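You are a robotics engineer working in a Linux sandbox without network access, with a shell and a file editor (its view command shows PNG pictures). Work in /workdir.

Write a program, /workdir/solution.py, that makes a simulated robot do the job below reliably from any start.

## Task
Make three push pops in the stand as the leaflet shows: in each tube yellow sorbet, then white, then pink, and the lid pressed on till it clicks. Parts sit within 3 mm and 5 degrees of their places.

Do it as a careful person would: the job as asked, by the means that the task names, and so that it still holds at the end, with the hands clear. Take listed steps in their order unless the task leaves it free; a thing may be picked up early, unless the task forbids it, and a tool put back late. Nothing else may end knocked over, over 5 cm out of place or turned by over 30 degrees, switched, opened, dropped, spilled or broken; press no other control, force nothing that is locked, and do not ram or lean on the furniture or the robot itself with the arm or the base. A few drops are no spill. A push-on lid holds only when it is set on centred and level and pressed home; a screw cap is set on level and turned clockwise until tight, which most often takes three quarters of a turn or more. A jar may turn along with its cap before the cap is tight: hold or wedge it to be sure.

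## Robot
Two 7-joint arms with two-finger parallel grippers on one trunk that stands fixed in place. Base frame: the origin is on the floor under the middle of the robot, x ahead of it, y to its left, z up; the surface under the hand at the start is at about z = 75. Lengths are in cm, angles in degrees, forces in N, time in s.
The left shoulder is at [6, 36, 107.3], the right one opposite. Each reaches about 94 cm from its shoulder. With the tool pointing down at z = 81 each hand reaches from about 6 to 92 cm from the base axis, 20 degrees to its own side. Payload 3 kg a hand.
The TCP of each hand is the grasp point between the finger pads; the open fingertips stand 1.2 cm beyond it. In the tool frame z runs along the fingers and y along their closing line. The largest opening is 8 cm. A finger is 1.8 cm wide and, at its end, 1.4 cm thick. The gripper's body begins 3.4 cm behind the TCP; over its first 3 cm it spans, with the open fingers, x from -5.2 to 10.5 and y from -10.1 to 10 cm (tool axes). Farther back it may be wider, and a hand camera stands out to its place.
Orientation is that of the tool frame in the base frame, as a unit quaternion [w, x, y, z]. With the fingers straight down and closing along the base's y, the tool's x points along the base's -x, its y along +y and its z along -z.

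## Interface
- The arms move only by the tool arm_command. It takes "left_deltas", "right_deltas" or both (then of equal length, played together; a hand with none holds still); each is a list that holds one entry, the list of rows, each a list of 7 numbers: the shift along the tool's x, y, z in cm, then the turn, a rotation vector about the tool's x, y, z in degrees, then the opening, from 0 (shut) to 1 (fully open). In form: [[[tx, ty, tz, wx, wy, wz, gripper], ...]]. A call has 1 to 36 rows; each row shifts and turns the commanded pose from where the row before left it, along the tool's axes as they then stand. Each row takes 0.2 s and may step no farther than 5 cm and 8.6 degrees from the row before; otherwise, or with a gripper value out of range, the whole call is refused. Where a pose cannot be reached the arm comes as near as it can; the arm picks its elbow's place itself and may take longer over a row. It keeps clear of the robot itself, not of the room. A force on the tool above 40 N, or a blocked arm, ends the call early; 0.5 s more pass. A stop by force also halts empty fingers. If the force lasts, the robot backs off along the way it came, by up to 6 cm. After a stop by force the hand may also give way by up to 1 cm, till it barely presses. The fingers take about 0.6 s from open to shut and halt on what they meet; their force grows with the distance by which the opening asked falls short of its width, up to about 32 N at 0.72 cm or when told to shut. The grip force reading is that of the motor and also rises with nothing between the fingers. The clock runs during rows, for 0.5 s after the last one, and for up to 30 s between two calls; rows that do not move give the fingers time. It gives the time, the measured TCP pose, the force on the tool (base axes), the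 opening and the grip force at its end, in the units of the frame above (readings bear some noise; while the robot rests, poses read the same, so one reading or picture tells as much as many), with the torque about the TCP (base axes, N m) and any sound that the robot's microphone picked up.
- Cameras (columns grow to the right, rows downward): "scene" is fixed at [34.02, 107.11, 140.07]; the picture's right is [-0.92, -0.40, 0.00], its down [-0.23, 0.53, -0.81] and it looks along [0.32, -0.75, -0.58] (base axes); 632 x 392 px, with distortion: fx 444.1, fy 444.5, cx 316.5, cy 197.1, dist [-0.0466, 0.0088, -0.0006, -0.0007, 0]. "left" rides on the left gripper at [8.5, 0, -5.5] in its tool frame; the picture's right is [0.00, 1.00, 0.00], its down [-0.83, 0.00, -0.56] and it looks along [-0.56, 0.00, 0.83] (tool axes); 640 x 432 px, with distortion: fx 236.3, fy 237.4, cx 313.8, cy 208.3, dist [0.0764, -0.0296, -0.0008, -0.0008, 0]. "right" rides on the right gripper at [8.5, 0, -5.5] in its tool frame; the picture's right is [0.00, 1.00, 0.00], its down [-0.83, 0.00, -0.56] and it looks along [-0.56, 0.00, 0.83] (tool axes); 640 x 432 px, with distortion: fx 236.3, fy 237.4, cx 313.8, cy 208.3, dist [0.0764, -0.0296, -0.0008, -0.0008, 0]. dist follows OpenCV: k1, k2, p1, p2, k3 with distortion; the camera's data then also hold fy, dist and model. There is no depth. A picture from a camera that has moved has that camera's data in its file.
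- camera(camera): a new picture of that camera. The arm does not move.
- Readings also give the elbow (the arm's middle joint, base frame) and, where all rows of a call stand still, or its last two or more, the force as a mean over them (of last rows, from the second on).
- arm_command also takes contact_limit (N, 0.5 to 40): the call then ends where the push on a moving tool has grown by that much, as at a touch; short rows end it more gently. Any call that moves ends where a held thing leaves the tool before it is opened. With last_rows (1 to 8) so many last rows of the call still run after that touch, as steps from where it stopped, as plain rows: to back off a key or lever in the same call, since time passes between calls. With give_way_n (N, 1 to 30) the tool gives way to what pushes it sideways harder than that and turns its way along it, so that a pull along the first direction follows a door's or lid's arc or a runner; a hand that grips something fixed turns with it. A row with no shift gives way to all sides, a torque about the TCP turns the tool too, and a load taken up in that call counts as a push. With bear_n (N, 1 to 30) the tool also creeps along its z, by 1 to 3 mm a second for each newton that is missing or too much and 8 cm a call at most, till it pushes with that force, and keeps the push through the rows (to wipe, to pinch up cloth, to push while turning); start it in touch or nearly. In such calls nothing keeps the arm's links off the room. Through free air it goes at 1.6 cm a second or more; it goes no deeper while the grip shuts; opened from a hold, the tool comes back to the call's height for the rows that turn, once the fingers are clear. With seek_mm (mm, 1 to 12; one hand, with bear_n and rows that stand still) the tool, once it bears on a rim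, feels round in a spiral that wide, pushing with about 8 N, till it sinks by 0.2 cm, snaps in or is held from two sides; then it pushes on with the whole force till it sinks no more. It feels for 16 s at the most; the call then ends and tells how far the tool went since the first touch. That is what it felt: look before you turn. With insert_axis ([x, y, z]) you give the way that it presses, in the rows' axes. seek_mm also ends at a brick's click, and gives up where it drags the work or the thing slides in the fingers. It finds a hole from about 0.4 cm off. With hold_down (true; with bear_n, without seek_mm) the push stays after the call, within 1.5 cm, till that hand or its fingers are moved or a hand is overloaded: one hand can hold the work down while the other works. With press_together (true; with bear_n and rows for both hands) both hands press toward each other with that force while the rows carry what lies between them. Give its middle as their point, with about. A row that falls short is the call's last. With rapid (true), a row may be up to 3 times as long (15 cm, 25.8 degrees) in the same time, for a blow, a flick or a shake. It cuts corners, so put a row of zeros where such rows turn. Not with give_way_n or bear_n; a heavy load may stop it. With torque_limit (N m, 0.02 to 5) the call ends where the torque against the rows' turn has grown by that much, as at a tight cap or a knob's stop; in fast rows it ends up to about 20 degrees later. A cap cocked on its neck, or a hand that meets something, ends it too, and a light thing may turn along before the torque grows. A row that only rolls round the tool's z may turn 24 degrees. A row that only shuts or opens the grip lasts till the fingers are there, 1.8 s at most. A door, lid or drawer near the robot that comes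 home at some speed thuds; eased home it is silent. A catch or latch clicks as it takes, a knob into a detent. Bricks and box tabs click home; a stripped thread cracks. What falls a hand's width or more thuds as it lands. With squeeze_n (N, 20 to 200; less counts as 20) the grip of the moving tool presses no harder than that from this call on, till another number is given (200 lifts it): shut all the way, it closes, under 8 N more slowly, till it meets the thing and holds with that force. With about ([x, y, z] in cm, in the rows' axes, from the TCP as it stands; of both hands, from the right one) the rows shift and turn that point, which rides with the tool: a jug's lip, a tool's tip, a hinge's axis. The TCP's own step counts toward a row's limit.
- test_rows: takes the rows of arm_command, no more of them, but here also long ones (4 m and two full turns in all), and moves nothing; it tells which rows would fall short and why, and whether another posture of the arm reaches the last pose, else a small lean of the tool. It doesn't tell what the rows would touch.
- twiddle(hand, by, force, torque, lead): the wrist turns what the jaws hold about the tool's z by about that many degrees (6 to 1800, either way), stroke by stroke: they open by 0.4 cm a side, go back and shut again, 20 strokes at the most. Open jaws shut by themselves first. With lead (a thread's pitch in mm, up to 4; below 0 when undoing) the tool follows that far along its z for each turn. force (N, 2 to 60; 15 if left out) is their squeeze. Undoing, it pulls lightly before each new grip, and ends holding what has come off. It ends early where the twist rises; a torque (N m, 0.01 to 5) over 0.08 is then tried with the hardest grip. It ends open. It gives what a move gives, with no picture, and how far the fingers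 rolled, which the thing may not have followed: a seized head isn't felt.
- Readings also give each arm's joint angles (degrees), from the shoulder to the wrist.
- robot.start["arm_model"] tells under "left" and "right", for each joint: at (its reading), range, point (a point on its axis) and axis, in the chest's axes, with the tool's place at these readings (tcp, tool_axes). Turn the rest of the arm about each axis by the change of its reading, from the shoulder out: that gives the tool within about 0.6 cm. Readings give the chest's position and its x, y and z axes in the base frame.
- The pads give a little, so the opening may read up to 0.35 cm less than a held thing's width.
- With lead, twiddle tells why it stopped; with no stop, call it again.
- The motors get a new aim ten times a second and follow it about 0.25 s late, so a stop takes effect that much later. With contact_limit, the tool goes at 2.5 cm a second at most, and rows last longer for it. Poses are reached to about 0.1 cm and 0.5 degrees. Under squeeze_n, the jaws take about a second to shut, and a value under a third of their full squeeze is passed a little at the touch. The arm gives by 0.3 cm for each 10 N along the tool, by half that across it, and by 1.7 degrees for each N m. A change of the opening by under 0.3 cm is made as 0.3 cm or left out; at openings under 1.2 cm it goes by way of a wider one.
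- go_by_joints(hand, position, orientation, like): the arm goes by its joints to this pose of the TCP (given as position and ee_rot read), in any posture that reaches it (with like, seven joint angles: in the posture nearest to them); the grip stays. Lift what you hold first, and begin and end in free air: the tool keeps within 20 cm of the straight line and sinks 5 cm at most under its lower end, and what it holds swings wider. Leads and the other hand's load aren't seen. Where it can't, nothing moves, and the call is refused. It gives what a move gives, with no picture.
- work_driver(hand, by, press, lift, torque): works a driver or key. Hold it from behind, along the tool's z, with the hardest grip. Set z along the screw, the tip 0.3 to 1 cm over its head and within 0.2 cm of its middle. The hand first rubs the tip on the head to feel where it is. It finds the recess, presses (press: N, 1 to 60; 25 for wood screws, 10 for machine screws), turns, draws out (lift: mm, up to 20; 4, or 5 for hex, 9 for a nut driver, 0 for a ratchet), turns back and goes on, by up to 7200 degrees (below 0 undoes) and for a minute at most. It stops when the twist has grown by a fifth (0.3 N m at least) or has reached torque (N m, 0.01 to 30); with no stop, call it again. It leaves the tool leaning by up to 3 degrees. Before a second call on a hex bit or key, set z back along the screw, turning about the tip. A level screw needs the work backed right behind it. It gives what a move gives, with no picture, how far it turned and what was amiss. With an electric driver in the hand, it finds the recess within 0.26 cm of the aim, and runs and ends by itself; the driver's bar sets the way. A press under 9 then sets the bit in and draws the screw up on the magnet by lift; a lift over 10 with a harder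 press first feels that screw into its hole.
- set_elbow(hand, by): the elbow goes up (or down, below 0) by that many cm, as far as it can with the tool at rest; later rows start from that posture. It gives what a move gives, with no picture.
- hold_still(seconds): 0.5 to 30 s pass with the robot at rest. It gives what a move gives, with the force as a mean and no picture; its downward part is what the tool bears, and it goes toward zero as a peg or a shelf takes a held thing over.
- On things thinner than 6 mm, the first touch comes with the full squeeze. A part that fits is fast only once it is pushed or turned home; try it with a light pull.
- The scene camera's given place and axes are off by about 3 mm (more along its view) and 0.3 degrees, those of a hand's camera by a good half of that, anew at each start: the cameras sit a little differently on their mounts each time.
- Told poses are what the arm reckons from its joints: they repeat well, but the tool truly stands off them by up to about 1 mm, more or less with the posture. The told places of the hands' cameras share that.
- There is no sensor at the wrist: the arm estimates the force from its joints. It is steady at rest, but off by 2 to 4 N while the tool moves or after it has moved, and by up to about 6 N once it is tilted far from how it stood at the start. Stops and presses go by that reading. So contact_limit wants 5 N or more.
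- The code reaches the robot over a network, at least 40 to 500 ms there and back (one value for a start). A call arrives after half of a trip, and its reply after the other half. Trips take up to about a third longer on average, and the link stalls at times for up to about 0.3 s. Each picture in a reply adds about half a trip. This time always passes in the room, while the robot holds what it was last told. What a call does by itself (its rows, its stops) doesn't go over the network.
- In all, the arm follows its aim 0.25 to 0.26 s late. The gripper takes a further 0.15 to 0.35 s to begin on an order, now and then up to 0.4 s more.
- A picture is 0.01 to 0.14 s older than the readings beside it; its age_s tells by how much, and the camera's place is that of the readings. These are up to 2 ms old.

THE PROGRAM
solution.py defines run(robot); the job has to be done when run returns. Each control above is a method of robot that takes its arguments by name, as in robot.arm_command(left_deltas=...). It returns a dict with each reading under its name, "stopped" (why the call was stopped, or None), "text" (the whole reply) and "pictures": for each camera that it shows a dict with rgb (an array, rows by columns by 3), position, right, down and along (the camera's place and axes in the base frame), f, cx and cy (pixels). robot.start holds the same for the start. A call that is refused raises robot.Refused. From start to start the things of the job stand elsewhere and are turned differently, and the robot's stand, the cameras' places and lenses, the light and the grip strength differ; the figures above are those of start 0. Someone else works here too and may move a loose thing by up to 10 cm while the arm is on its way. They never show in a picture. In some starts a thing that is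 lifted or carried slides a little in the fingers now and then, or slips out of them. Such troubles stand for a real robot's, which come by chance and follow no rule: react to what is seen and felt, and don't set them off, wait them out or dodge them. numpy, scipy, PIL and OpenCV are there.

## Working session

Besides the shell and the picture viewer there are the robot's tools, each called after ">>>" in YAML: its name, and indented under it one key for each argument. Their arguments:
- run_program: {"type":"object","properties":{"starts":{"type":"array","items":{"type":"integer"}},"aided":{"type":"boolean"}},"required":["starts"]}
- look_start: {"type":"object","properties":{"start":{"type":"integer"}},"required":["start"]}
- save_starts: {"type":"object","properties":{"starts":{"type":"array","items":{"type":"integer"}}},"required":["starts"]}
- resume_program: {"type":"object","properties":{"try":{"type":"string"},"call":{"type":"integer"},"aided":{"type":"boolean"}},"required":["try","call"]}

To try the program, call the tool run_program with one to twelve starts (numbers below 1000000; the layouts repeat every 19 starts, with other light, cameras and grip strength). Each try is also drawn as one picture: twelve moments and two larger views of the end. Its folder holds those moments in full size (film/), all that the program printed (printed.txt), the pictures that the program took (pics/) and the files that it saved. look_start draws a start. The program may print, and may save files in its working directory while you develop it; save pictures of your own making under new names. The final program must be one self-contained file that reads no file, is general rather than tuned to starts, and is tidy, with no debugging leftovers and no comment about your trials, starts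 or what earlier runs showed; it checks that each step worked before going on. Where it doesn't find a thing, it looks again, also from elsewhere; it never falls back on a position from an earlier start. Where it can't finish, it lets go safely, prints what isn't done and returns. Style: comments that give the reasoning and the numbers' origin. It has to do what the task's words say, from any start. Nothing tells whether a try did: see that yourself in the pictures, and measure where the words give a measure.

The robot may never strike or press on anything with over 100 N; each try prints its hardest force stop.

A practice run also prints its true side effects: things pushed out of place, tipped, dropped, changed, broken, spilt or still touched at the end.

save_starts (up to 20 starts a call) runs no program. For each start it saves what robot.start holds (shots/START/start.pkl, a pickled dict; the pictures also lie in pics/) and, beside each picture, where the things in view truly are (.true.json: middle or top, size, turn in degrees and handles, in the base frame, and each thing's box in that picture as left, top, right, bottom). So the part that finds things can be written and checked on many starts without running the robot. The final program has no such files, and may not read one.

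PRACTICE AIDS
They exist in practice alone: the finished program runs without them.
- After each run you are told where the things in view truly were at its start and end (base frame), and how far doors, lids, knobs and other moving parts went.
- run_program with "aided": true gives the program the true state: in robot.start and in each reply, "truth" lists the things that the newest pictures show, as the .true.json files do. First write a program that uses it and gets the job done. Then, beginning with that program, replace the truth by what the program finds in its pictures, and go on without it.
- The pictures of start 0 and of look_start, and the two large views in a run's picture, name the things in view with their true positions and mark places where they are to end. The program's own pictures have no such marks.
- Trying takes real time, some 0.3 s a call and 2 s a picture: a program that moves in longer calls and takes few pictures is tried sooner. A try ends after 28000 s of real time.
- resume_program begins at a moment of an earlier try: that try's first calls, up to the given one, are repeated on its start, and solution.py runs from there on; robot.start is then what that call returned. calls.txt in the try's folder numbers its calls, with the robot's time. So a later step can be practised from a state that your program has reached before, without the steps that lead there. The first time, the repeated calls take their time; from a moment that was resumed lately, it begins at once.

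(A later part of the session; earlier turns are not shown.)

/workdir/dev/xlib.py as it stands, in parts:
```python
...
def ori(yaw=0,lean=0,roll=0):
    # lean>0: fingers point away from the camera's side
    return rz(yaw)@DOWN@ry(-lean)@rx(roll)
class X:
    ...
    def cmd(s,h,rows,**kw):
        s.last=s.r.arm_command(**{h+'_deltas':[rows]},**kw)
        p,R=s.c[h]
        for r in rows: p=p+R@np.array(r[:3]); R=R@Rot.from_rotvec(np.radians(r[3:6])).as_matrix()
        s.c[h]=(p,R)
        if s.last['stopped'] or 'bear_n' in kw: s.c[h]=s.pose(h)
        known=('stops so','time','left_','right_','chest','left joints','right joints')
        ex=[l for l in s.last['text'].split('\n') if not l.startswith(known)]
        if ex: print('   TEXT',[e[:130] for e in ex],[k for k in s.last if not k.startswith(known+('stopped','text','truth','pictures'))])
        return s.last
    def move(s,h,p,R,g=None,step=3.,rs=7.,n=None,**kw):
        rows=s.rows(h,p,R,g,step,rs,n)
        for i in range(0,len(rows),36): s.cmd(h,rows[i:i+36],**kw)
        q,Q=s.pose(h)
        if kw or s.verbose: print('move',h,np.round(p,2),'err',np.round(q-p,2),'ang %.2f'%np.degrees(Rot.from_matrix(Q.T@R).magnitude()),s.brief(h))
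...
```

>>> run_program:
  starts: [1,13,14]
  aided: true

```text
start 1: the program ran to its end; ended at 293 s after 228 calls; force stops 0; side effects: none; picture: runs/008_start1/film.png
truly, at the start (base frame, cm): push pop stand middle [55.5, 27.2, 78.9], turned -107.0 degrees; push pop tube middle [60.6, 61.6, 78.0], turned -83.0 degrees; passion fruit sorbet round middle [53.4, 3.5, 76.5], turned -120.0 degrees; coconut sorbet round middle [59.4, -0.1, 76.5], turned -120.0 degrees; raspberry sorbet round middle [65.5, -3.6, 76.5], turned -120.0 degrees; push pop tube middle [61.5, 54.4, 78.0], turned -83.0 degrees; passion fruit sorbet round middle [49.9, -2.6, 76.5], turned -120.0 degrees; coconut sorbet round middle [55.9, -6.1, 76.5], turned -120.0 degrees; raspberry sorbet round middle [61.9, -9.6, 76.5], turned -120.0 degrees; push pop tube middle [62.5, 47.3, 78.0], turned -83.0 degrees; passion fruit sorbet round middle [46.3, -8.6, 76.5], turned -120.0 degrees; coconut sorbet round middle [52.4, -12.1, 76.5], turned -120.0 degrees; raspberry sorbet round middle [58.4, -15.7, 76.5], turned -120.0 degrees; push pop lid middle [76.4, 38.8, 75.7], turned 4.0 degrees; push pop lid middle [69.8, 26.6, 75.7], turned -114.0 degrees; push pop lid middle [73.8, 16.1, 75.7], turned 109.0 degrees
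truly, at the end (base frame, cm): push pop stand middle [55.5, 27.2, 78.9], turned -107.0 degrees; push pop tube middle [60.6, 61.6, 78.0], turned -83.0 degrees; passion fruit sorbet round middle [53.4, 3.5, 76.5], turned -120.0 degrees; coconut sorbet round middle [59.5, 0.0, 76.5], turned -120.0 degrees; raspberry sorbet round middle [65.5, -3.6, 76.5], turned -120.0 degrees; push pop tube middle [61.5, 54.4, 78.0], turned -83.0 degrees; passion fruit sorbet round middle [49.9, -2.6, 76.5], turned -120.0 degrees; coconut sorbet round middle [55.9, -6.1, 76.5], turned -120.0 degrees; raspberry sorbet round middle [61.9, -9.6, 76.5], turned -120.0 degrees; push pop tube middle [62.5, 47.3, 78.0], turned -83.0 degrees; passion fruit sorbet round middle [46.3, -8.6, 76.5], turned -120.0 degrees; coconut sorbet round middle [52.4, -12.1, 76.5], turned -120.0 degrees; raspberry sorbet round middle [58.4, -15.7, 76.5], turned -120.0 degrees; push pop lid middle [76.4, 38.8, 75.7], turned 4.0 degrees; push pop lid middle [69.8, 26.6, 75.7], turned -114.0 degrees; push pop lid middle [73.8, 16.1, 75.7], turned 109.0 degrees
move left [59.4  -0.1  77.55] err [0.05 0.01 0.08] ang 0.25 t 9.2 F [-0.1, 1.6, 0.2] w 5.61 gf 0.1
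A 4.17/5 4.14/9 4.14/9 4.14/9 4.14/8 4.14/10 4.14/9 4.14/9 4.14/9 4.14/9 4.14/9 4.14/9 4.14/8 4.14/9
B 4.14/7 4.14/9 4.14/9 4.14/8 4.14/10 4.14/9 4.14/9 4.14/9 4.14/9 4.14/9 4.14/9 4.14/9 4.14/8 4.14/9
C 4.14/9 4.14/9 4.14/9 4.14/9 4.14/10 4.14/9 4.14/9 4.14/9 4.14/9 4.14/9 4.14/10 4.14/9 4.14/9 4.14/9
D 4.14/9 4.14/9 4.14/9 4.14/9 4.14/8 4.14/9 4.14/9 4.14/10 4.14/9 4.14/9 4.14/9 4.14/9 4.14/9 4.14/9
E 4.14/9 4.14/9 4.14/8 4.14/8 4.14/9 4.14/9 4.14/9 4.14/9 4.14/8 4.14/9 4.14/9 4.14/8 4.14/9 4.14/9

start 13: the program ran to its end; ended at 338 s after 228 calls; force stops 0; side effects: none; picture: runs/008_start13/film.png
truly, at the start (base frame, cm): push pop stand middle [59.1, 26.0, 78.9], turned -4.0 degrees; push pop tube middle [69.3, 61.3, 78.0], turned -88.0 degrees; passion fruit sorbet round middle [48.9, 9.8, 76.5], turned -89.0 degrees; coconut sorbet round middle [55.9, 9.9, 76.5], turned -89.0 degrees; raspberry sorbet round middle [62.8, 10.0, 76.5], turned -89.0 degrees; push pop tube middle [69.6, 54.1, 78.0], turned -88.0 degrees; passion fruit sorbet round middle [49.0, 2.8, 76.5], turned -89.0 degrees; coconut sorbet round middle [56.0, 2.9, 76.5], turned -89.0 degrees; raspberry sorbet round middle [63.0, 3.0, 76.5], turned -89.0 degrees; push pop tube middle [69.9, 46.9, 78.0], turned -88.0 degrees; passion fruit sorbet round middle [49.1, -4.2, 76.5], turned -89.0 degrees; coconut sorbet round middle [56.1, -4.1, 76.5], turned -89.0 degrees; raspberry sorbet round middle [63.1, -4.0, 76.5], turned -89.0 degrees; push pop lid middle [62.4, 36.6, 75.7], turned 1.0 degrees; push pop lid middle [45.3, 37.9, 75.7], turned 146.0 degrees; push pop lid middle [74.6, 11.2, 75.7], turned -125.0 degrees
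truly, at the end (base frame, cm): push pop stand middle [59.1, 26.0, 78.9], turned -4.0 degrees; push pop tube middle [69.3, 61.3, 78.0], turned -88.0 degrees; passion fruit sorbet round middle [48.9, 9.8, 76.5], turned -89.0 degrees; coconut sorbet round middle [55.9, 9.9, 76.5], turned -89.0 degrees; raspberry sorbet round middle [62.9, 10.0, 76.5], turned -89.0 degrees; push pop tube middle [69.6, 54.1, 78.0], turned -88.0 degrees; passion fruit sorbet round middle [49.0, 2.8, 76.5], turned -89.0 degrees; coconut sorbet round middle [56.0, 2.9, 76.5], turned -89.0 degrees; raspberry sorbet round middle [63.0, 3.0, 76.5], turned -89.0 degrees; push pop tube middle [69.9, 46.9, 78.0], turned -88.0 degrees; passion fruit sorbet round middle [49.1, -4.2, 76.5], turned -89.0 degrees; coconut sorbet round middle [56.1, -4.1, 76.5], turned -89.0 degrees; raspberry sorbet round middle [63.1, -4.0, 76.5], turned -89.0 degrees; push pop lid middle [62.4, 36.6, 75.7], turned 1.0 degrees; push pop lid middle [45.3, 37.9, 75.7], turned 146.0 degrees; push pop lid middle [74.6, 11.2, 75.7], turned -125.0 degrees
move left [55.9   9.9  77.55] err [-0.03 -0.04  0.01] ang 0.26 t 9.9 F [0.4, -0.6, -0.2] w 5.61 gf 0.0
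A 4.16/5 4.16/6 4.14/8 4.16/6 4.16/5 4.16/6 4.16/6 4.16/6 4.16/5 4.16/6 4.16/6 4.16/6 4.16/6 4.16/6
B 4.16/6 4.16/6 4.14/8 4.16/6 4.16/6 4.16/6 4.16/6 4.16/6 4.16/5 4.16/5 4.16/6 4.16/6 4.16/6 4.16/6
C 4.16/6 4.16/6 4.16/6 4.16/6 4.16/6 4.16/6 4.16/6 4.16/5 4.16/6 4.16/5 4.16/6 4.16/5 4.16/6 4.16/5
D 4.16/6 4.14/7 4.16/6 4.16/6 4.16/6 4.16/6 4.16/6 4.16/6 4.16/6 4.16/6 4.16/6 4.16/6 4.16/6 4.16/5
E 4.16/6 4.14/8 4.16/6 4.16/6 4.16/6 4.16/6 4.16/6 4.16/6 4.16/6 4.16/6 4.16/6 4.16/6 4.16/6 4.16/6

start 14: the program ran to its end; ended at 307 s after 228 calls; force stops 0; side effects: none; picture: runs/008_start14/film.png
truly, at the start (base frame, cm): push pop stand middle [52.4, 32.3, 78.9], turned 25.0 degrees; push pop tube middle [55.5, 68.5, 78.0], turned -86.0 degrees; passion fruit sorbet round middle [47.6, 4.9, 76.5], turned -82.0 degrees; coconut sorbet round middle [54.6, 5.9, 76.5], turned -82.0 degrees; raspberry sorbet round middle [61.5, 6.9, 76.5], turned -82.0 degrees; push pop tube middle [56.0, 61.3, 78.0], turned -86.0 degrees; passion fruit sorbet round middle [48.6, -2.0, 76.5], turned -82.0 degrees; coconut sorbet round middle [55.5, -1.0, 76.5], turned -82.0 degrees; raspberry sorbet round middle [62.5, 0.0, 76.5], turned -82.0 degrees; push pop tube middle [56.4, 54.1, 78.0], turned -86.0 degrees; passion fruit sorbet round middle [49.6, -8.9, 76.5], turned -82.0 degrees; coconut sorbet round middle [56.5, -8.0, 76.5], turned -82.0 degrees; raspberry sorbet round middle [63.5, -7.0, 76.5], turned -82.0 degrees; push pop lid middle [70.2, 45.6, 75.7], turned -91.0 degrees; push pop lid middle [75.7, 34.9, 75.7], turned -132.0 degrees; push pop lid middle [75.2, 24.3, 75.7], turned 120.0 degrees
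truly, at the end (base frame, cm): push pop stand middle [52.4, 32.3, 78.9], turned 25.0 degrees; push pop tube middle [55.5, 68.5, 78.0], turned -86.0 degrees; passion fruit sorbet round middle [47.6, 4.9, 76.5], turned -82.0 degrees; coconut sorbet round middle [54.5, 5.9, 76.5], turned -82.0 degrees; raspberry sorbet round middle [61.5, 6.9, 76.5], turned -82.0 degrees; push pop tube middle [56.0, 61.3, 78.0], turned -86.0 degrees; passion fruit sorbet round middle [48.6, -2.0, 76.5], turned -82.0 degrees; coconut sorbet round middle [55.5, -1.0, 76.5], turned -82.0 degrees; raspberry sorbet round middle [62.5, 0.0, 76.5], turned -82.0 degrees; push pop tube middle [56.4, 54.1, 78.0], turned -86.0 degrees; passion fruit sorbet round middle [49.6, -8.9, 76.5], turned -82.0 degrees; coconut sorbet round middle [56.5, -8.0, 76.5], turned -82.0 degrees; raspberry sorbet round middle [63.5, -7.0, 76.5], turned -82.0 degrees; push pop lid middle [70.2, 45.6, 75.7], turned -91.0 degrees; push pop lid middle [75.7, 34.9, 75.7], turned -132.0 degrees; push pop lid middle [75.2, 24.3, 75.7], turned 120.0 degrees
move left [54.6   5.9  77.55] err [ 0.02  0.07 -0.02] ang 0.26 t 8.9 F [-1.3, -1.8, -1.1] w 5.6 gf 0.1
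A 4.12/12 4.12/12 4.12/11 4.12/11 4.12/11 4.12/12 4.12/12 4.12/11 4.12/12 4.12/12 4.12/11 4.12/11 4.12/11 4.12/11
B 4.12/12 4.12/11 4.12/12 4.12/12 4.12/12 4.12/11 4.12/12 4.12/12 4.12/12 4.12/12 4.12/12 4.12/11 4.12/12 4.12/11
C 4.12/11 4.12/11 4.12/11 4.12/11 4.12/11 4.12/11 4.12/11 4.12/11 4.12/11 4.12/11 4.12/11 4.12/12 4.12/11 4.12/11
D 4.12/11 4.12/11 4.12/11 4.12/12 4.12/11 4.12/11 4.12/12 4.12/12 4.12/11 4.12/11 4.12/11 4.12/11 4.12/11 4.12/11
E 4.15/8 4.12/12 4.12/12 4.12/12 4.12/12 4.12/11 4.12/12 4.12/12 4.12/11 4.12/11 4.12/12 4.12/12 4.12/11 4.12/11
```

```bash
cd /workdir/dev; cat > e6.py <<'E'
def run(robot):
    x=X(robot); L='left'
    T=robot.start['truth']
    x.move('right',[45,-25,105],ori(0))
    W=[t for t in T if 'passion' in t['name'] or 'rasp' in t['name']]
    Rr=ori(W[0]['yaw']+90)
    x.move(L,[*W[0]['centre'][:2],100],Rr,g=5.6/8)
    z=lambda w,dz=0:[0,0,dz,0,0,0,w/8]
    S={'A':lambda a:[[z(a)]],
       'B':lambda a:[[z(4.42)],[z(a)]],
       'C':lambda a:[[z(a,.03),z(a,-.03),z(a,.03),z(a,-.03)]],
       'D':lambda a:[[z(w,.03*(-1)**i) for i,w in enumerate([5.2,4.8,4.42,4.42,4.42,4.42,4.3,4.2,4.1,a,a,a])]]}
    for i,t in enumerate(W):
        p=t['centre'][:2]
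        x.move(L,[*p,82],Rr); x.move(L,[*p,82],Rr); x.move(L,[*p,77.55],Rr,step=1)
        out=[]
        for n in range(14):
            k='ABCD'[(n+i)%4]; aim=[4.05,4.0][(n//4)%2]
            for rows in S[k](aim): r=x.cmd(L,rows)
            out.append('%s%d %.2f/%.0f'%(k,round(aim*100-400),r['left_gripper_width'],r['left_grip_force']))
            x.cmd(L,[z(5.6)])
        print(t['name'][0],*out,sep='|')
        for k in range(3): x.move(L,[*p,82],Rr)
E
sed -i "s/if ex: print(/if ex and s.verbose: print(/" xlib.py; cat xlib.py e6.py > ../solution.py
```

```text
(no output)
```

>>> run_program:
  starts: [1,13,14]
  aided: true

```text
start 1: the program ran to its end; ended at 324 s after 228 calls; force stops 0; side effects: none; picture: runs/009_start1/film.png
truly, at the start (base frame, cm): push pop stand middle [55.5, 27.2, 78.9], turned -107.0 degrees; push pop tube middle [60.6, 61.6, 78.0], turned -83.0 degrees; passion fruit sorbet round middle [53.4, 3.5, 76.5], turned -120.0 degrees; coconut sorbet round middle [59.4, -0.1, 76.5], turned -120.0 degrees; raspberry sorbet round middle [65.5, -3.6, 76.5], turned -120.0 degrees; push pop tube middle [61.5, 54.4, 78.0], turned -83.0 degrees; passion fruit sorbet round middle [49.9, -2.6, 76.5], turned -120.0 degrees; coconut sorbet round middle [55.9, -6.1, 76.5], turned -120.0 degrees; raspberry sorbet round middle [61.9, -9.6, 76.5], turned -120.0 degrees; push pop tube middle [62.5, 47.3, 78.0], turned -83.0 degrees; passion fruit sorbet round middle [46.3, -8.6, 76.5], turned -120.0 degrees; coconut sorbet round middle [52.4, -12.1, 76.5], turned -120.0 degrees; raspberry sorbet round middle [58.4, -15.7, 76.5], turned -120.0 degrees; push pop lid middle [76.4, 38.8, 75.7], turned 4.0 degrees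; push pop lid middle [69.8, 26.6, 75.7], turned -114.0 degrees; push pop lid middle [73.8, 16.1, 75.7], turned 109.0 degrees
truly, at the end (base frame, cm): push pop stand middle [55.5, 27.2, 78.9], turned -107.0 degrees; push pop tube middle [60.6, 61.6, 78.0], turned -83.0 degrees; passion fruit sorbet round middle [53.4, 3.6, 76.5], turned -120.0 degrees; coconut sorbet round middle [59.4, -0.1, 76.5], turned -120.0 degrees; raspberry sorbet round middle [65.5, -3.5, 76.5], turned -120.0 degrees; push pop tube middle [61.5, 54.4, 78.0], turned -83.0 degrees; passion fruit sorbet round middle [49.9, -2.6, 76.5], turned -120.0 degrees; coconut sorbet round middle [55.9, -6.1, 76.5], turned -120.0 degrees; raspberry sorbet round middle [62.0, -9.5, 76.5], turned -120.0 degrees; push pop tube middle [62.5, 47.3, 78.0], turned -83.0 degrees; passion fruit sorbet round middle [46.3, -8.6, 76.5], turned -120.0 degrees; coconut sorbet round middle [52.4, -12.1, 76.5], turned -120.0 degrees; raspberry sorbet round middle [58.4, -15.7, 76.5], turned -120.0 degrees; push pop lid middle [76.4, 38.8, 75.7], turned 4.0 degrees; push pop lid middle [69.8, 26.6, 75.7], turned -114.0 degrees; push pop lid middle [73.8, 16.1, 75.7], turned 109.0 degrees
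p|A5 4.08/2|B5 3.72/22|C5 4.08/1|D5 4.08/0|A0 4.05/2|B0 3.96/5|C0 3.96/4|D0 3.93/4|A5 4.08/1|B5 4.05/0|C5 4.08/1|D5 3.96/5|A0 3.93/5|B0 3.93/5
r|B5 4.11/2|C5 3.99/4|D5 3.99/5|A5 3.99/4|B0 4.05/3|C0 4.05/2|D0 3.99/4|A0 4.08/2|B5 3.99/5|C5 3.99/4|D5 3.99/4|A5 3.99/5|B0 4.05/2|C0 4.05/3
p|C5 4.11/3|D5 4.08/0|A5 4.08/0|B5 3.96/5|C0 3.93/5|D0 4.14/0|A0 3.93/5|B0 3.93/5|C5 4.08/1|D5 4.08/0|A5 3.96/4|B5 4.08/1|C0 4.02/2|D0 3.93/5
r|D5 3.99/4|A5 4.08/2|B5 3.99/4|C5 4.05/0|D0 3.96/0|A0 3.96/1|B0 3.99/0|C0 3.99/0|D5 4.08/0|A5 4.08/0|B5 4.08/0|C5 4.08/0|D0 4.08/0|A0 3.99/0
p|A5 4.02/5|B5 4.08/3|C5 4.02/0|D5 4.14/0|A0 4.02/0|B0 4.02/0|C0 4.02/0|D0 4.14/0|A5 4.02/0|B5 4.02/0|C5 4.02/0|D5 4.14/0|A0 4.02/0|B0 4.02/0
r|B5 4.08/2|C5 3.99/4|D5 4.11/1|A5 3.99/4|B0 4.05/2|C0 4.05/3|D0 3.99/4|A0 4.08/2|B5 3.99/4|C5 3.99/4|D5 3.99/4|A5 3.99/4|B0 4.08/2|C0 4.05/3

start 13: the program ran to its end; ended at 389 s after 228 calls; force stops 0; side effects: none; picture: runs/009_start13/film.png
truly, at the start (base frame, cm): push pop stand middle [59.1, 26.0, 78.9], turned -4.0 degrees; push pop tube middle [69.3, 61.3, 78.0], turned -88.0 degrees; passion fruit sorbet round middle [48.9, 9.8, 76.5], turned -89.0 degrees; coconut sorbet round middle [55.9, 9.9, 76.5], turned -89.0 degrees; raspberry sorbet round middle [62.8, 10.0, 76.5], turned -89.0 degrees; push pop tube middle [69.6, 54.1, 78.0], turned -88.0 degrees; passion fruit sorbet round middle [49.0, 2.8, 76.5], turned -89.0 degrees; coconut sorbet round middle [56.0, 2.9, 76.5], turned -89.0 degrees; raspberry sorbet round middle [63.0, 3.0, 76.5], turned -89.0 degrees; push pop tube middle [69.9, 46.9, 78.0], turned -88.0 degrees; passion fruit sorbet round middle [49.1, -4.2, 76.5], turned -89.0 degrees; coconut sorbet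 round middle [56.1, -4.1, 76.5], turned -89.0 degrees; raspberry sorbet round middle [63.1, -4.0, 76.5], turned -89.0 degrees; push pop lid middle [62.4, 36.6, 75.7], turned 1.0 degrees; push pop lid middle [45.3, 37.9, 75.7], turned 146.0 degrees; push pop lid middle [74.6, 11.2, 75.7], turned -125.0 degrees
truly, at the end (base frame, cm): push pop stand middle [59.1, 26.0, 78.9], turned -4.0 degrees; push pop tube middle [69.3, 61.3, 78.0], turned -88.0 degrees; passion fruit sorbet round middle [48.9, 9.8, 76.5], turned -89.0 degrees; coconut sorbet round middle [55.9, 9.9, 76.5], turned -89.0 degrees; raspberry sorbet round middle [62.8, 10.0, 76.5], turned -89.0 degrees; push pop tube middle [69.6, 54.1, 78.0], turned -88.0 degrees; passion fruit sorbet round middle [49.0, 2.8, 76.5], turned -89.0 degrees; coconut sorbet round middle [56.0, 2.9, 76.5], turned -89.0 degrees; raspberry sorbet round middle [63.0, 3.0, 76.5], turned -89.0 degrees; push pop tube middle [69.9, 46.9, 78.0], turned -88.0 degrees; passion fruit sorbet round middle [49.1, -4.2, 76.5], turned -89.0 degrees; coconut sorbet round middle [56.1, -4.1, 76.5], turned -89.0 degrees; raspberry sorbet round middle [63.1, -4.0, 76.5], turned -89.0 degrees; push pop lid middle [62.4, 36.6, 75.7], turned 1.0 degrees; push pop lid middle [45.3, 37.9, 75.7], turned 146.0 degrees; push pop lid middle [74.6, 11.2, 75.7], turned -125.0 degrees
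p|A5 4.09/3|B5 3.78/21|C5 4.00/4|D5 4.09/0|A0 4.07/2|B0 4.07/2|C0 4.05/3|D0 4.00/4|A5 4.07/2|B5 3.98/5|C5 3.98/5|D5 3.98/5|A0 4.07/2|B0 4.05/3
r|B5 4.09/2|C5 4.07/2|D5 4.07/0|A5 4.07/0|B0 3.98/0|C0 3.98/0|D0 4.07/0|A0 3.98/0|B5 4.07/0|C5 4.07/0|D5 4.07/0|A5 4.07/0|B0 3.98/0|C0 3.98/0
p|C5 4.03/4|D5 4.09/2|A5 4.09/2|B5 3.76/20|C0 4.05/2|D0 4.16/0|A0 3.78/22|B0 3.96/4|C5 4.07/1|D5 3.96/4|A5 4.07/1|B5 3.96/4|C0 4.03/2|D0 3.96/5
r|D5 4.09/0|A5 4.09/0|B5 4.09/0|C5 4.09/0|D0 4.09/0|A0 4.00/0|B0 4.00/0|C0 4.00/0|D5 4.09/0|A5 4.09/0|B5 4.09/0|C5 4.09/0|D0 4.09/0|A0 3.98/0
p|A5 3.74/19|B5 4.07/1|C5 4.09/0|D5 4.09/1|A0 4.03/1|B0 3.94/4|C0 3.94/4|D0 4.14/0|A5 4.07/1|B5 4.07/0|C5 4.09/1|D5 4.09/0|A0 4.03/1|B0 3.94/4
r|B5 4.09/2|C5 4.00/0|D5 4.11/0|A5 4.00/0|B0 4.00/0|C0 4.00/0|D0 4.11/0|A0 4.00/0|B5 4.00/0|C5 4.00/0|D5 4.11/0|A5 4.00/0|B0 4.00/0|C0 4.00/0

start 14: the program ran to its end; ended at 328 s after 228 calls; force stops 0; side effects: pops berry3 broken; picture: runs/009_start14/film.png
truly, at the start (base frame, cm): push pop stand middle [52.4, 32.3, 78.9], turned 25.0 degrees; push pop tube middle [55.5, 68.5, 78.0], turned -86.0 degrees; passion fruit sorbet round middle [47.6, 4.9, 76.5], turned -82.0 degrees; coconut sorbet round middle [54.6, 5.9, 76.5], turned -82.0 degrees; raspberry sorbet round middle [61.5, 6.9, 76.5], turned -82.0 degrees; push pop tube middle [56.0, 61.3, 78.0], turned -86.0 degrees; passion fruit sorbet round middle [48.6, -2.0, 76.5], turned -82.0 degrees; coconut sorbet round middle [55.5, -1.0, 76.5], turned -82.0 degrees; raspberry sorbet round middle [62.5, 0.0, 76.5], turned -82.0 degrees; push pop tube middle [56.4, 54.1, 78.0], turned -86.0 degrees; passion fruit sorbet round middle [49.6, -8.9, 76.5], turned -82.0 degrees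; coconut sorbet round middle [56.5, -8.0, 76.5], turned -82.0 degrees; raspberry sorbet round middle [63.5, -7.0, 76.5], turned -82.0 degrees; push pop lid middle [70.2, 45.6, 75.7], turned -91.0 degrees; push pop lid middle [75.7, 34.9, 75.7], turned -132.0 degrees; push pop lid middle [75.2, 24.3, 75.7], turned 120.0 degrees
truly, at the end (base frame, cm): push pop stand middle [52.4, 32.3, 78.9], turned 25.0 degrees; push pop tube middle [55.5, 68.5, 78.0], turned -86.0 degrees; passion fruit sorbet round middle [47.6, 4.9, 76.5], turned -82.0 degrees; coconut sorbet round middle [54.6, 5.9, 76.5], turned -82.0 degrees; raspberry sorbet round middle [61.5, 6.9, 76.5], turned -82.0 degrees; push pop tube middle [56.0, 61.3, 78.0], turned -86.0 degrees; passion fruit sorbet round middle [48.6, -2.0, 76.5], turned -82.0 degrees; coconut sorbet round middle [55.5, -1.0, 76.5], turned -82.0 degrees; raspberry sorbet round middle [62.5, 0.0, 76.5], turned -82.0 degrees; push pop tube middle [56.4, 54.1, 78.0], turned -86.0 degrees; passion fruit sorbet round middle [49.6, -8.9, 76.5], turned -82.0 degrees; coconut sorbet round middle [56.5, -8.0, 76.5], turned -82.0 degrees; raspberry sorbet round middle [63.5, -7.0, 76.5], turned -82.0 degrees; push pop lid middle [70.2, 45.6, 75.7], turned -91.0 degrees; push pop lid middle [75.7, 34.9, 75.7], turned -132.0 degrees; push pop lid middle [75.2, 24.3, 75.7], turned 120.0 degrees
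p|A5 4.09/3|B5 4.00/6|C5 4.09/3|D5 4.00/6|A0 4.06/3|B0 4.06/4|C0 4.06/4|D0 4.00/6|A5 4.09/3|B5 4.00/6|C5 4.09/3|D5 4.00/6|A0 4.00/6|B0 3.57/23
r|B5 4.09/2|C5 4.00/4|D5 3.97/5|A5 3.97/5|B0 4.06/3|C0 3.97/4|D0 4.06/3|A0 3.97/6|B5 3.97/5|C5 3.97/5|D5 3.97/5|A5 3.97/6|B0 4.03/3|C0 3.97/5
p|C5 4.00/6|D5 4.00/6|A5 4.09/3|B5 4.00/6|C0 3.97/7|D0 3.57/23|A0 4.03/0|B0 4.03/0|C5 4.03/0|D5 4.12/0|A5 4.03/0|B5 4.03/0|C0 4.03/0|D0 4.12/0
r|D5 3.97/5|A5 3.97/5|B5 3.97/5|C5 3.97/5|D0 4.00/4|A0 4.06/3|B0 4.03/3|C0 3.97/5|D5 3.97/5|A5 3.97/5|B5 3.97/5|C5 3.97/5|D0 4.03/3|A0 3.94/6
p|A5 4.00/6|B5 4.09/3|C5 4.00/6|D5 4.00/6|A0 3.57/24|B0 4.03/0|C0 4.03/0|D0 4.15/0|A5 4.03/0|B5 4.03/0|C5 4.03/0|D5 4.15/0|A0 4.03/0|B0 4.03/0
r|B5 4.09/2|C5 3.97/4|D5 3.97/5|A5 3.97/5|B0 4.03/4|C0 4.00/0|D0 4.09/0|A0 4.00/0|B5 4.09/0|C5 4.09/0|D5 4.09/0|A5 4.09/0|B0 4.00/0|C0 4.00/0
```

```bash
cd /workdir/dev; python3 - <<'E'
s=open('e6.py').read()
s=s.replace("k='ABCD'[(n+i)%4]; aim=[4.05,4.0][(n//4)%2]","k='A'; aim=[3.9,3.85,3.8][(n+i)%3]")
s=s.replace("range(14)","range(18)").replace("'%s%d %.2f/%.0f'%(k,round(aim*100-400),","'%d %.2f/%.0f'%(round(aim*100-300),")
open('e7.py','w').write(s)
E
cat xlib.py e7.py > ../solution.py
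```

```text
(no output)
```

>>> run_program:
  starts: [13,14]
  aided: true

```text
start 13: the program ran to its end; ended at 352 s after 254 calls; force stops 0; side effects: none; picture: runs/010_start13/film.png
truly, at the start (base frame, cm): push pop stand middle [59.1, 26.0, 78.9], turned -4.0 degrees; push pop tube middle [69.3, 61.3, 78.0], turned -88.0 degrees; passion fruit sorbet round middle [48.9, 9.8, 76.5], turned -89.0 degrees; coconut sorbet round middle [55.9, 9.9, 76.5], turned -89.0 degrees; raspberry sorbet round middle [62.8, 10.0, 76.5], turned -89.0 degrees; push pop tube middle [69.6, 54.1, 78.0], turned -88.0 degrees; passion fruit sorbet round middle [49.0, 2.8, 76.5], turned -89.0 degrees; coconut sorbet round middle [56.0, 2.9, 76.5], turned -89.0 degrees; raspberry sorbet round middle [63.0, 3.0, 76.5], turned -89.0 degrees; push pop tube middle [69.9, 46.9, 78.0], turned -88.0 degrees; passion fruit sorbet round middle [49.1, -4.2, 76.5], turned -89.0 degrees; coconut sorbet round middle [56.1, -4.1, 76.5], turned -89.0 degrees; raspberry sorbet round middle [63.1, -4.0, 76.5], turned -89.0 degrees; push pop lid middle [62.4, 36.6, 75.7], turned 1.0 degrees; push pop lid middle [45.3, 37.9, 75.7], turned 146.0 degrees; push pop lid middle [74.6, 11.2, 75.7], turned -125.0 degrees
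truly, at the end (base frame, cm): push pop stand middle [59.1, 26.0, 78.9], turned -4.0 degrees; push pop tube middle [69.3, 61.3, 78.0], turned -88.0 degrees; passion fruit sorbet round middle [48.8, 9.8, 76.5], turned -89.0 degrees; coconut sorbet round middle [55.9, 9.9, 76.5], turned -89.0 degrees; raspberry sorbet round middle [62.8, 10.0, 76.5], turned -89.0 degrees; push pop tube middle [69.6, 54.1, 78.0], turned -88.0 degrees; passion fruit sorbet round middle [49.0, 2.8, 76.5], turned -89.0 degrees; coconut sorbet round middle [56.0, 2.9, 76.5], turned -89.0 degrees; raspberry sorbet round middle [62.9, 3.0, 76.5], turned -89.0 degrees; push pop tube middle [69.9, 46.9, 78.0], turned -88.0 degrees; passion fruit sorbet round middle [49.1, -4.3, 76.5], turned -89.0 degrees; coconut sorbet round middle [56.1, -4.1, 76.5], turned -89.0 degrees; raspberry sorbet round middle [63.1, -4.0, 76.5], turned -89.0 degrees; push pop lid middle [62.4, 36.6, 75.7], turned 1.0 degrees; push pop lid middle [45.3, 37.9, 75.7], turned 146.0 degrees; push pop lid middle [74.6, 11.2, 75.7], turned -125.0 degrees
p|90 4.05/4|85 4.03/5|80 4.00/6|90 4.05/5|85 4.03/5|80 3.96/8|90 4.03/5|85 4.03/6|80 3.98/8|90 4.03/5|85 4.03/6|80 4.00/6|90 4.05/4|85 4.03/5|80 3.96/7|90 4.03/5|85 4.03/5|80 4.00/6
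r|85 3.96/5|80 3.96/5|90 4.00/4|85 3.96/5|80 3.96/5|90 3.98/5|85 3.96/5|80 3.96/6|90 3.98/4|85 3.96/5|80 3.96/6|90 3.98/4|85 3.96/5|80 3.96/6|90 3.98/4|85 3.96/6|80 3.96/6|90 3.98/4
p|80 4.00/6|90 4.05/4|85 4.03/5|80 3.96/7|90 4.03/5|85 4.00/6|80 4.00/6|90 4.05/4|85 4.03/5|80 3.96/7|90 4.03/5|85 4.00/5|80 4.00/6|90 4.05/4|85 4.03/5|80 3.96/7|90 4.03/5|85 4.00/6
r|90 4.03/4|85 3.98/4|80 3.96/5|90 4.00/4|85 3.96/5|80 3.96/6|90 3.98/4|85 3.96/6|80 3.96/6|90 3.98/4|85 3.96/5|80 3.96/6|90 4.00/4|85 3.96/6|80 3.96/6|90 3.98/4|85 3.96/5|80 3.96/6
p|85 4.03/5|80 4.00/6|90 4.05/4|85 4.03/5|80 4.00/6|90 4.05/4|85 4.03/5|80 3.96/7|90 4.03/5|85 4.00/6|80 4.00/6|90 4.05/4|85 4.03/5|80 3.98/8|90 4.03/5|85 4.00/5|80 4.00/6|90 4.05/3
r|80 3.96/5|90 3.98/4|85 3.81/0|80 3.74/4|90 3.94/0|85 3.85/0|80 3.81/2|90 3.92/0|85 3.85/0|80 3.74/4|90 3.94/0|85 3.85/1|80 3.81/2|90 3.92/0|85 3.85/1|80 3.74/4|90 3.94/0|85 3.85/0

start 14: the program ran to its end; ended at 313 s after 254 calls; force stops 0; side effects: pops passion1 broken; pops berry1 broken; pops passion2 broken; pops berry2 broken; pops berry3 broken; picture: runs/010_start14/film.png
truly, at the start (base frame, cm): push pop stand middle [52.4, 32.3, 78.9], turned 25.0 degrees; push pop tube middle [55.5, 68.5, 78.0], turned -86.0 degrees; passion fruit sorbet round middle [47.6, 4.9, 76.5], turned -82.0 degrees; coconut sorbet round middle [54.6, 5.9, 76.5], turned -82.0 degrees; raspberry sorbet round middle [61.5, 6.9, 76.5], turned -82.0 degrees; push pop tube middle [56.0, 61.3, 78.0], turned -86.0 degrees; passion fruit sorbet round middle [48.6, -2.0, 76.5], turned -82.0 degrees; coconut sorbet round middle [55.5, -1.0, 76.5], turned -82.0 degrees; raspberry sorbet round middle [62.5, 0.0, 76.5], turned -82.0 degrees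; push pop tube middle [56.4, 54.1, 78.0], turned -86.0 degrees; passion fruit sorbet round middle [49.6, -8.9, 76.5], turned -82.0 degrees; coconut sorbet round middle [56.5, -8.0, 76.5], turned -82.0 degrees; raspberry sorbet round middle [63.5, -7.0, 76.5], turned -82.0 degrees; push pop lid middle [70.2, 45.6, 75.7], turned -91.0 degrees; push pop lid middle [75.7, 34.9, 75.7], turned -132.0 degrees; push pop lid middle [75.2, 24.3, 75.7], turned 120.0 degrees
truly, at the end (base frame, cm): push pop stand middle [52.4, 32.3, 78.9], turned 25.0 degrees; push pop tube middle [55.5, 68.5, 78.0], turned -86.0 degrees; passion fruit sorbet round middle [47.6, 4.9, 76.5], turned -82.0 degrees; coconut sorbet round middle [54.6, 5.9, 76.5], turned -82.0 degrees; raspberry sorbet round middle [61.5, 6.9, 76.5], turned -82.0 degrees; push pop tube middle [56.0, 61.3, 78.0], turned -86.0 degrees; passion fruit sorbet round middle [48.6, -2.0, 76.5], turned -82.0 degrees; coconut sorbet round middle [55.5, -1.0, 76.5], turned -82.0 degrees; raspberry sorbet round middle [62.5, 0.0, 76.5], turned -82.0 degrees; push pop tube middle [56.4, 54.1, 78.0], turned -86.0 degrees; passion fruit sorbet round middle [49.6, -8.9, 76.5], turned -82.0 degrees; coconut sorbet round middle [56.5, -8.0, 76.5], turned -82.0 degrees; raspberry sorbet round middle [63.5, -7.0, 76.5], turned -82.0 degrees; push pop lid middle [70.2, 45.6, 75.7], turned -91.0 degrees; push pop lid middle [75.7, 34.9, 75.7], turned -132.0 degrees; push pop lid middle [75.2, 24.3, 75.7], turned 120.0 degrees
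p|90 3.97/8|85 3.48/24|80 3.86/0|90 3.86/0|85 3.86/0|80 3.86/0|90 3.86/0|85 3.86/0|80 3.86/0|90 3.86/0|85 3.86/0|80 3.86/0|90 3.86/0|85 3.86/0|80 3.86/0|90 3.86/0|85 3.86/0|80 3.86/0
r|85 3.92/8|80 3.60/31|90 3.94/0|85 3.83/0|80 3.83/0|90 3.94/0|85 3.83/0|80 3.83/0|90 3.94/0|85 3.83/0|80 3.83/0|90 3.94/0|85 3.83/0|80 3.83/0|90 3.94/0|85 3.83/0|80 3.83/0|90 3.94/0
p|80 3.94/10|90 3.97/7|85 3.48/25|80 3.80/1|90 3.89/0|85 3.89/0|80 3.80/1|90 3.92/0|85 3.83/1|80 3.83/0|90 3.94/0|85 3.86/0|80 3.68/5|90 3.89/0|85 3.89/0|80 3.80/1|90 3.89/0|85 3.83/1
r|90 3.94/6|85 3.92/7|80 3.33/21|90 3.92/0|85 3.80/0|80 3.80/0|90 3.92/0|85 3.80/0|80 3.80/0|90 3.92/0|85 3.80/0|80 3.80/0|90 3.92/0|85 3.80/0|80 3.80/0|90 3.92/0|85 3.80/0|80 3.80/0
p|85 3.97/7|80 3.97/8|90 4.00/6|85 3.97/7|80 3.97/8|90 4.00/5|85 3.97/8|80 3.97/8|90 4.00/6|85 3.97/7|80 3.97/8|90 4.00/6|85 3.97/7|80 3.97/8|90 4.00/6|85 3.97/8|80 3.97/8|90 4.00/6
r|80 3.65/34|90 3.92/0|85 3.83/0|80 3.83/0|90 3.92/0|85 3.83/0|80 3.83/0|90 3.92/0|85 3.83/0|80 3.83/0|90 3.92/0|85 3.83/0|80 3.83/0|90 3.92/0|85 3.83/0|80 3.83/0|90 3.92/0|85 3.83/0
```

```bash
cd /workdir/dev; python3 - <<'E'
s=open('e7.py').read()
s=s.replace("aim=[3.9,3.85,3.8][(n+i)%3]","aim=[4.1,4.0,3.9][(n+i)%3]")
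s=s.replace("r=x.cmd(L,rows)","r=x.cmd(L,rows,squeeze_n=20)")
s=s.replace("            x.cmd(L,[z(5.6)])\n","            x.cmd(L,[z(5.6)])\n            if r['left_grip_force']>14 or (aim<3.95 and r['left_grip_force']<1): break\n")
open('e8.py','w').write(s)
E
cat xlib.py e8.py > ../solution.py
```

```text
(no output)
```

>>> run_program:
  starts: [13,14]
  aided: true

```text
start 13: the program ran to its end; ended at 293 s after 196 calls; force stops 0; side effects: pops berry2 broken; picture: runs/011_start13/film.png
truly, at the start (base frame, cm): push pop stand middle [59.1, 26.0, 78.9], turned -4.0 degrees; push pop tube middle [69.3, 61.3, 78.0], turned -88.0 degrees; passion fruit sorbet round middle [48.9, 9.8, 76.5], turned -89.0 degrees; coconut sorbet round middle [55.9, 9.9, 76.5], turned -89.0 degrees; raspberry sorbet round middle [62.8, 10.0, 76.5], turned -89.0 degrees; push pop tube middle [69.6, 54.1, 78.0], turned -88.0 degrees; passion fruit sorbet round middle [49.0, 2.8, 76.5], turned -89.0 degrees; coconut sorbet round middle [56.0, 2.9, 76.5], turned -89.0 degrees; raspberry sorbet round middle [63.0, 3.0, 76.5], turned -89.0 degrees; push pop tube middle [69.9, 46.9, 78.0], turned -88.0 degrees; passion fruit sorbet round middle [49.1, -4.2, 76.5], turned -89.0 degrees; coconut sorbet round middle [56.1, -4.1, 76.5], turned -89.0 degrees; raspberry sorbet round middle [63.1, -4.0, 76.5], turned -89.0 degrees; push pop lid middle [62.4, 36.6, 75.7], turned 1.0 degrees; push pop lid middle [45.3, 37.9, 75.7], turned 146.0 degrees; push pop lid middle [74.6, 11.2, 75.7], turned -125.0 degrees
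truly, at the end (base frame, cm): push pop stand middle [59.1, 26.0, 78.9], turned -4.0 degrees; push pop tube middle [69.3, 61.3, 78.0], turned -88.0 degrees; passion fruit sorbet round middle [48.8, 9.8, 76.5], turned -89.0 degrees; coconut sorbet round middle [55.9, 9.9, 76.5], turned -89.0 degrees; raspberry sorbet round middle [62.9, 10.0, 76.5], turned -89.0 degrees; push pop tube middle [69.6, 54.1, 78.0], turned -88.0 degrees; passion fruit sorbet round middle [49.0, 2.8, 76.5], turned -89.0 degrees; coconut sorbet round middle [56.0, 2.9, 76.5], turned -89.0 degrees; raspberry sorbet round middle [63.0, 3.0, 76.5], turned -89.0 degrees; push pop tube middle [69.9, 46.9, 78.0], turned -88.0 degrees; passion fruit sorbet round middle [49.1, -4.2, 76.5], turned -89.0 degrees; coconut sorbet round middle [56.1, -4.1, 76.5], turned -89.0 degrees; raspberry sorbet round middle [63.1, -4.0, 76.5], turned -89.0 degrees; push pop lid middle [62.4, 36.6, 75.7], turned 1.0 degrees; push pop lid middle [45.3, 37.9, 75.7], turned 146.0 degrees; push pop lid middle [74.6, 11.2, 75.7], turned -125.0 degrees
p|110 4.22/0|100 4.07/3|90 4.05/4|110 4.25/0|100 4.09/2|90 4.00/6|110 4.05/4|100 4.07/4|90 4.00/6|110 4.05/4|100 4.25/0|90 4.00/6|110 4.11/1|100 4.05/5|90 4.05/4|110 4.25/0|100 4.07/4|90 4.00/6
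r|100 4.03/4|90 4.03/4|110 4.22/0|100 4.03/3|90 4.00/7|110 4.00/3|100 4.03/3|90 4.00/4|110 4.25/0|100 4.07/2|90 3.96/5|110 4.00/4|100 4.20/0|90 3.98/4|110 4.03/4|100 4.20/0|90 4.03/4|110 4.22/0
p|90 4.05/4|110 4.05/4|100 4.25/0|90 4.03/4|110 4.27/0|100 4.09/3|90 4.00/6|110 4.05/4|100 4.25/0|90 4.03/6|110 4.20/0|100 4.05/4|90 4.03/5|110 4.11/2|100 4.07/2|90 4.05/5|110 4.25/0|100 4.07/3
r|110 4.03/4|100 4.03/4|90 4.00/7|110 4.18/0|100 4.18/0|90 3.87/0
p|100 4.05/4|90 4.03/5|110 4.20/0|100 4.07/3|90 3.98/6|110 4.22/0|100 4.22/0|90 4.00/6|110 4.22/0|100 4.07/4|90 3.98/6|110 4.22/0|100 4.07/4|90 3.98/6|110 4.05/4|100 4.09/3|90 3.98/6|110 4.33/0
r|90 3.67/22

start 14: the program ran to its end; ended at 105 s after 76 calls; force stops 0; side effects: pops berry1 broken; pops berry3 broken; picture: runs/011_start14/film.png
truly, at the start (base frame, cm): push pop stand middle [52.4, 32.3, 78.9], turned 25.0 degrees; push pop tube middle [55.5, 68.5, 78.0], turned -86.0 degrees; passion fruit sorbet round middle [47.6, 4.9, 76.5], turned -82.0 degrees; coconut sorbet round middle [54.6, 5.9, 76.5], turned -82.0 degrees; raspberry sorbet round middle [61.5, 6.9, 76.5], turned -82.0 degrees; push pop tube middle [56.0, 61.3, 78.0], turned -86.0 degrees; passion fruit sorbet round middle [48.6, -2.0, 76.5], turned -82.0 degrees; coconut sorbet round middle [55.5, -1.0, 76.5], turned -82.0 degrees; raspberry sorbet round middle [62.5, 0.0, 76.5], turned -82.0 degrees; push pop tube middle [56.4, 54.1, 78.0], turned -86.0 degrees; passion fruit sorbet round middle [49.6, -8.9, 76.5], turned -82.0 degrees; coconut sorbet round middle [56.5, -8.0, 76.5], turned -82.0 degrees; raspberry sorbet round middle [63.5, -7.0, 76.5], turned -82.0 degrees; push pop lid middle [70.2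, 45.6, 75.7], turned -91.0 degrees; push pop lid middle [75.7, 34.9, 75.7], turned -132.0 degrees; push pop lid middle [75.2, 24.3, 75.7], turned 120.0 degrees
truly, at the end (base frame, cm): push pop stand middle [52.4, 32.3, 78.9], turned 25.0 degrees; push pop tube middle [55.5, 68.5, 78.0], turned -86.0 degrees; passion fruit sorbet round middle [47.6, 4.9, 76.5], turned -82.0 degrees; coconut sorbet round middle [54.6, 5.9, 76.5], turned -82.0 degrees; raspberry sorbet round middle [61.5, 7.0, 76.5], turned -82.0 degrees; push pop tube middle [56.0, 61.3, 78.0], turned -86.0 degrees; passion fruit sorbet round middle [48.6, -2.0, 76.5], turned -82.0 degrees; coconut sorbet round middle [55.5, -1.0, 76.5], turned -82.0 degrees; raspberry sorbet round middle [62.5, 0.0, 76.5], turned -82.0 degrees; push pop tube middle [56.4, 54.1, 78.0], turned -86.0 degrees; passion fruit sorbet round middle [49.6, -8.9, 76.5], turned -82.0 degrees; coconut sorbet round middle [56.5, -8.0, 76.5], turned -82.0 degrees; raspberry sorbet round middle [63.5, -7.0, 76.5], turned -82.0 degrees; push pop lid middle [70.2, 45.6, 75.7], turned -91.0 degrees; push pop lid middle [75.7, 34.9, 75.7], turned -132.0 degrees; push pop lid middle [75.2, 24.3, 75.7], turned 120.0 degrees
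p|110 4.09/0|100 4.00/0|90 3.83/6|110 4.12/0|100 4.03/0|90 4.03/0
r|100 3.45/18
p|90 3.97/8|110 4.12/2|100 3.57/22
r|110 4.00/5|100 4.06/3|90 3.97/4|110 4.12/2|100 3.97/6|90 3.97/5|110 3.80/28
p|100 3.57/23
r|90 3.36/18
```

```bash
cd /workdir/dev; cat > e9.py <<'E'
def run(robot):
    x=X(robot); L='left'
    T=robot.start['truth']
    x.move('right',[45,-25,105],ori(0))
    W=[t for t in T if 'passion' in t['name'] or 'rasp' in t['name']]
    Rr=ori(W[0]['yaw']+90)
    x.move(L,[*W[0]['centre'][:2],100],Rr,g=5.6/8)
    z=lambda w,dz=0:[0,0,dz,0,0,0,w/8]
    S={'P':[4.10],'Q':[4.14],'X':[4.30,4.12],'Y':[4.30,4.16],'Z':[4.38,4.18]}
    out={k:[] for k in S}
    for i,t in enumerate(W):
        p=t['centre'][:2]
        x.move(L,[*p,82],Rr); x.move(L,[*p,82],Rr); x.move(L,[*p,77.55],Rr,step=1)
        for n in range(20):
            k='PQXYZ'[(n+i)%5]
            for w in S[k]: r=x.cmd(L,[z(w)])
            out[k].append('%d/%.0f'%(round(r['left_gripper_width']*100-400),r['left_grip_force']))
            x.cmd(L,[z(5.6)])
            if r['left_grip_force']>14: break
        for k in S: out[k].append('|')
        for k in range(3): x.move(L,[*p,82],Rr)
    for k in S: print(k,*out[k])
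E
cat xlib.py e9.py > ../solution.py
```

```text
(no output)
```

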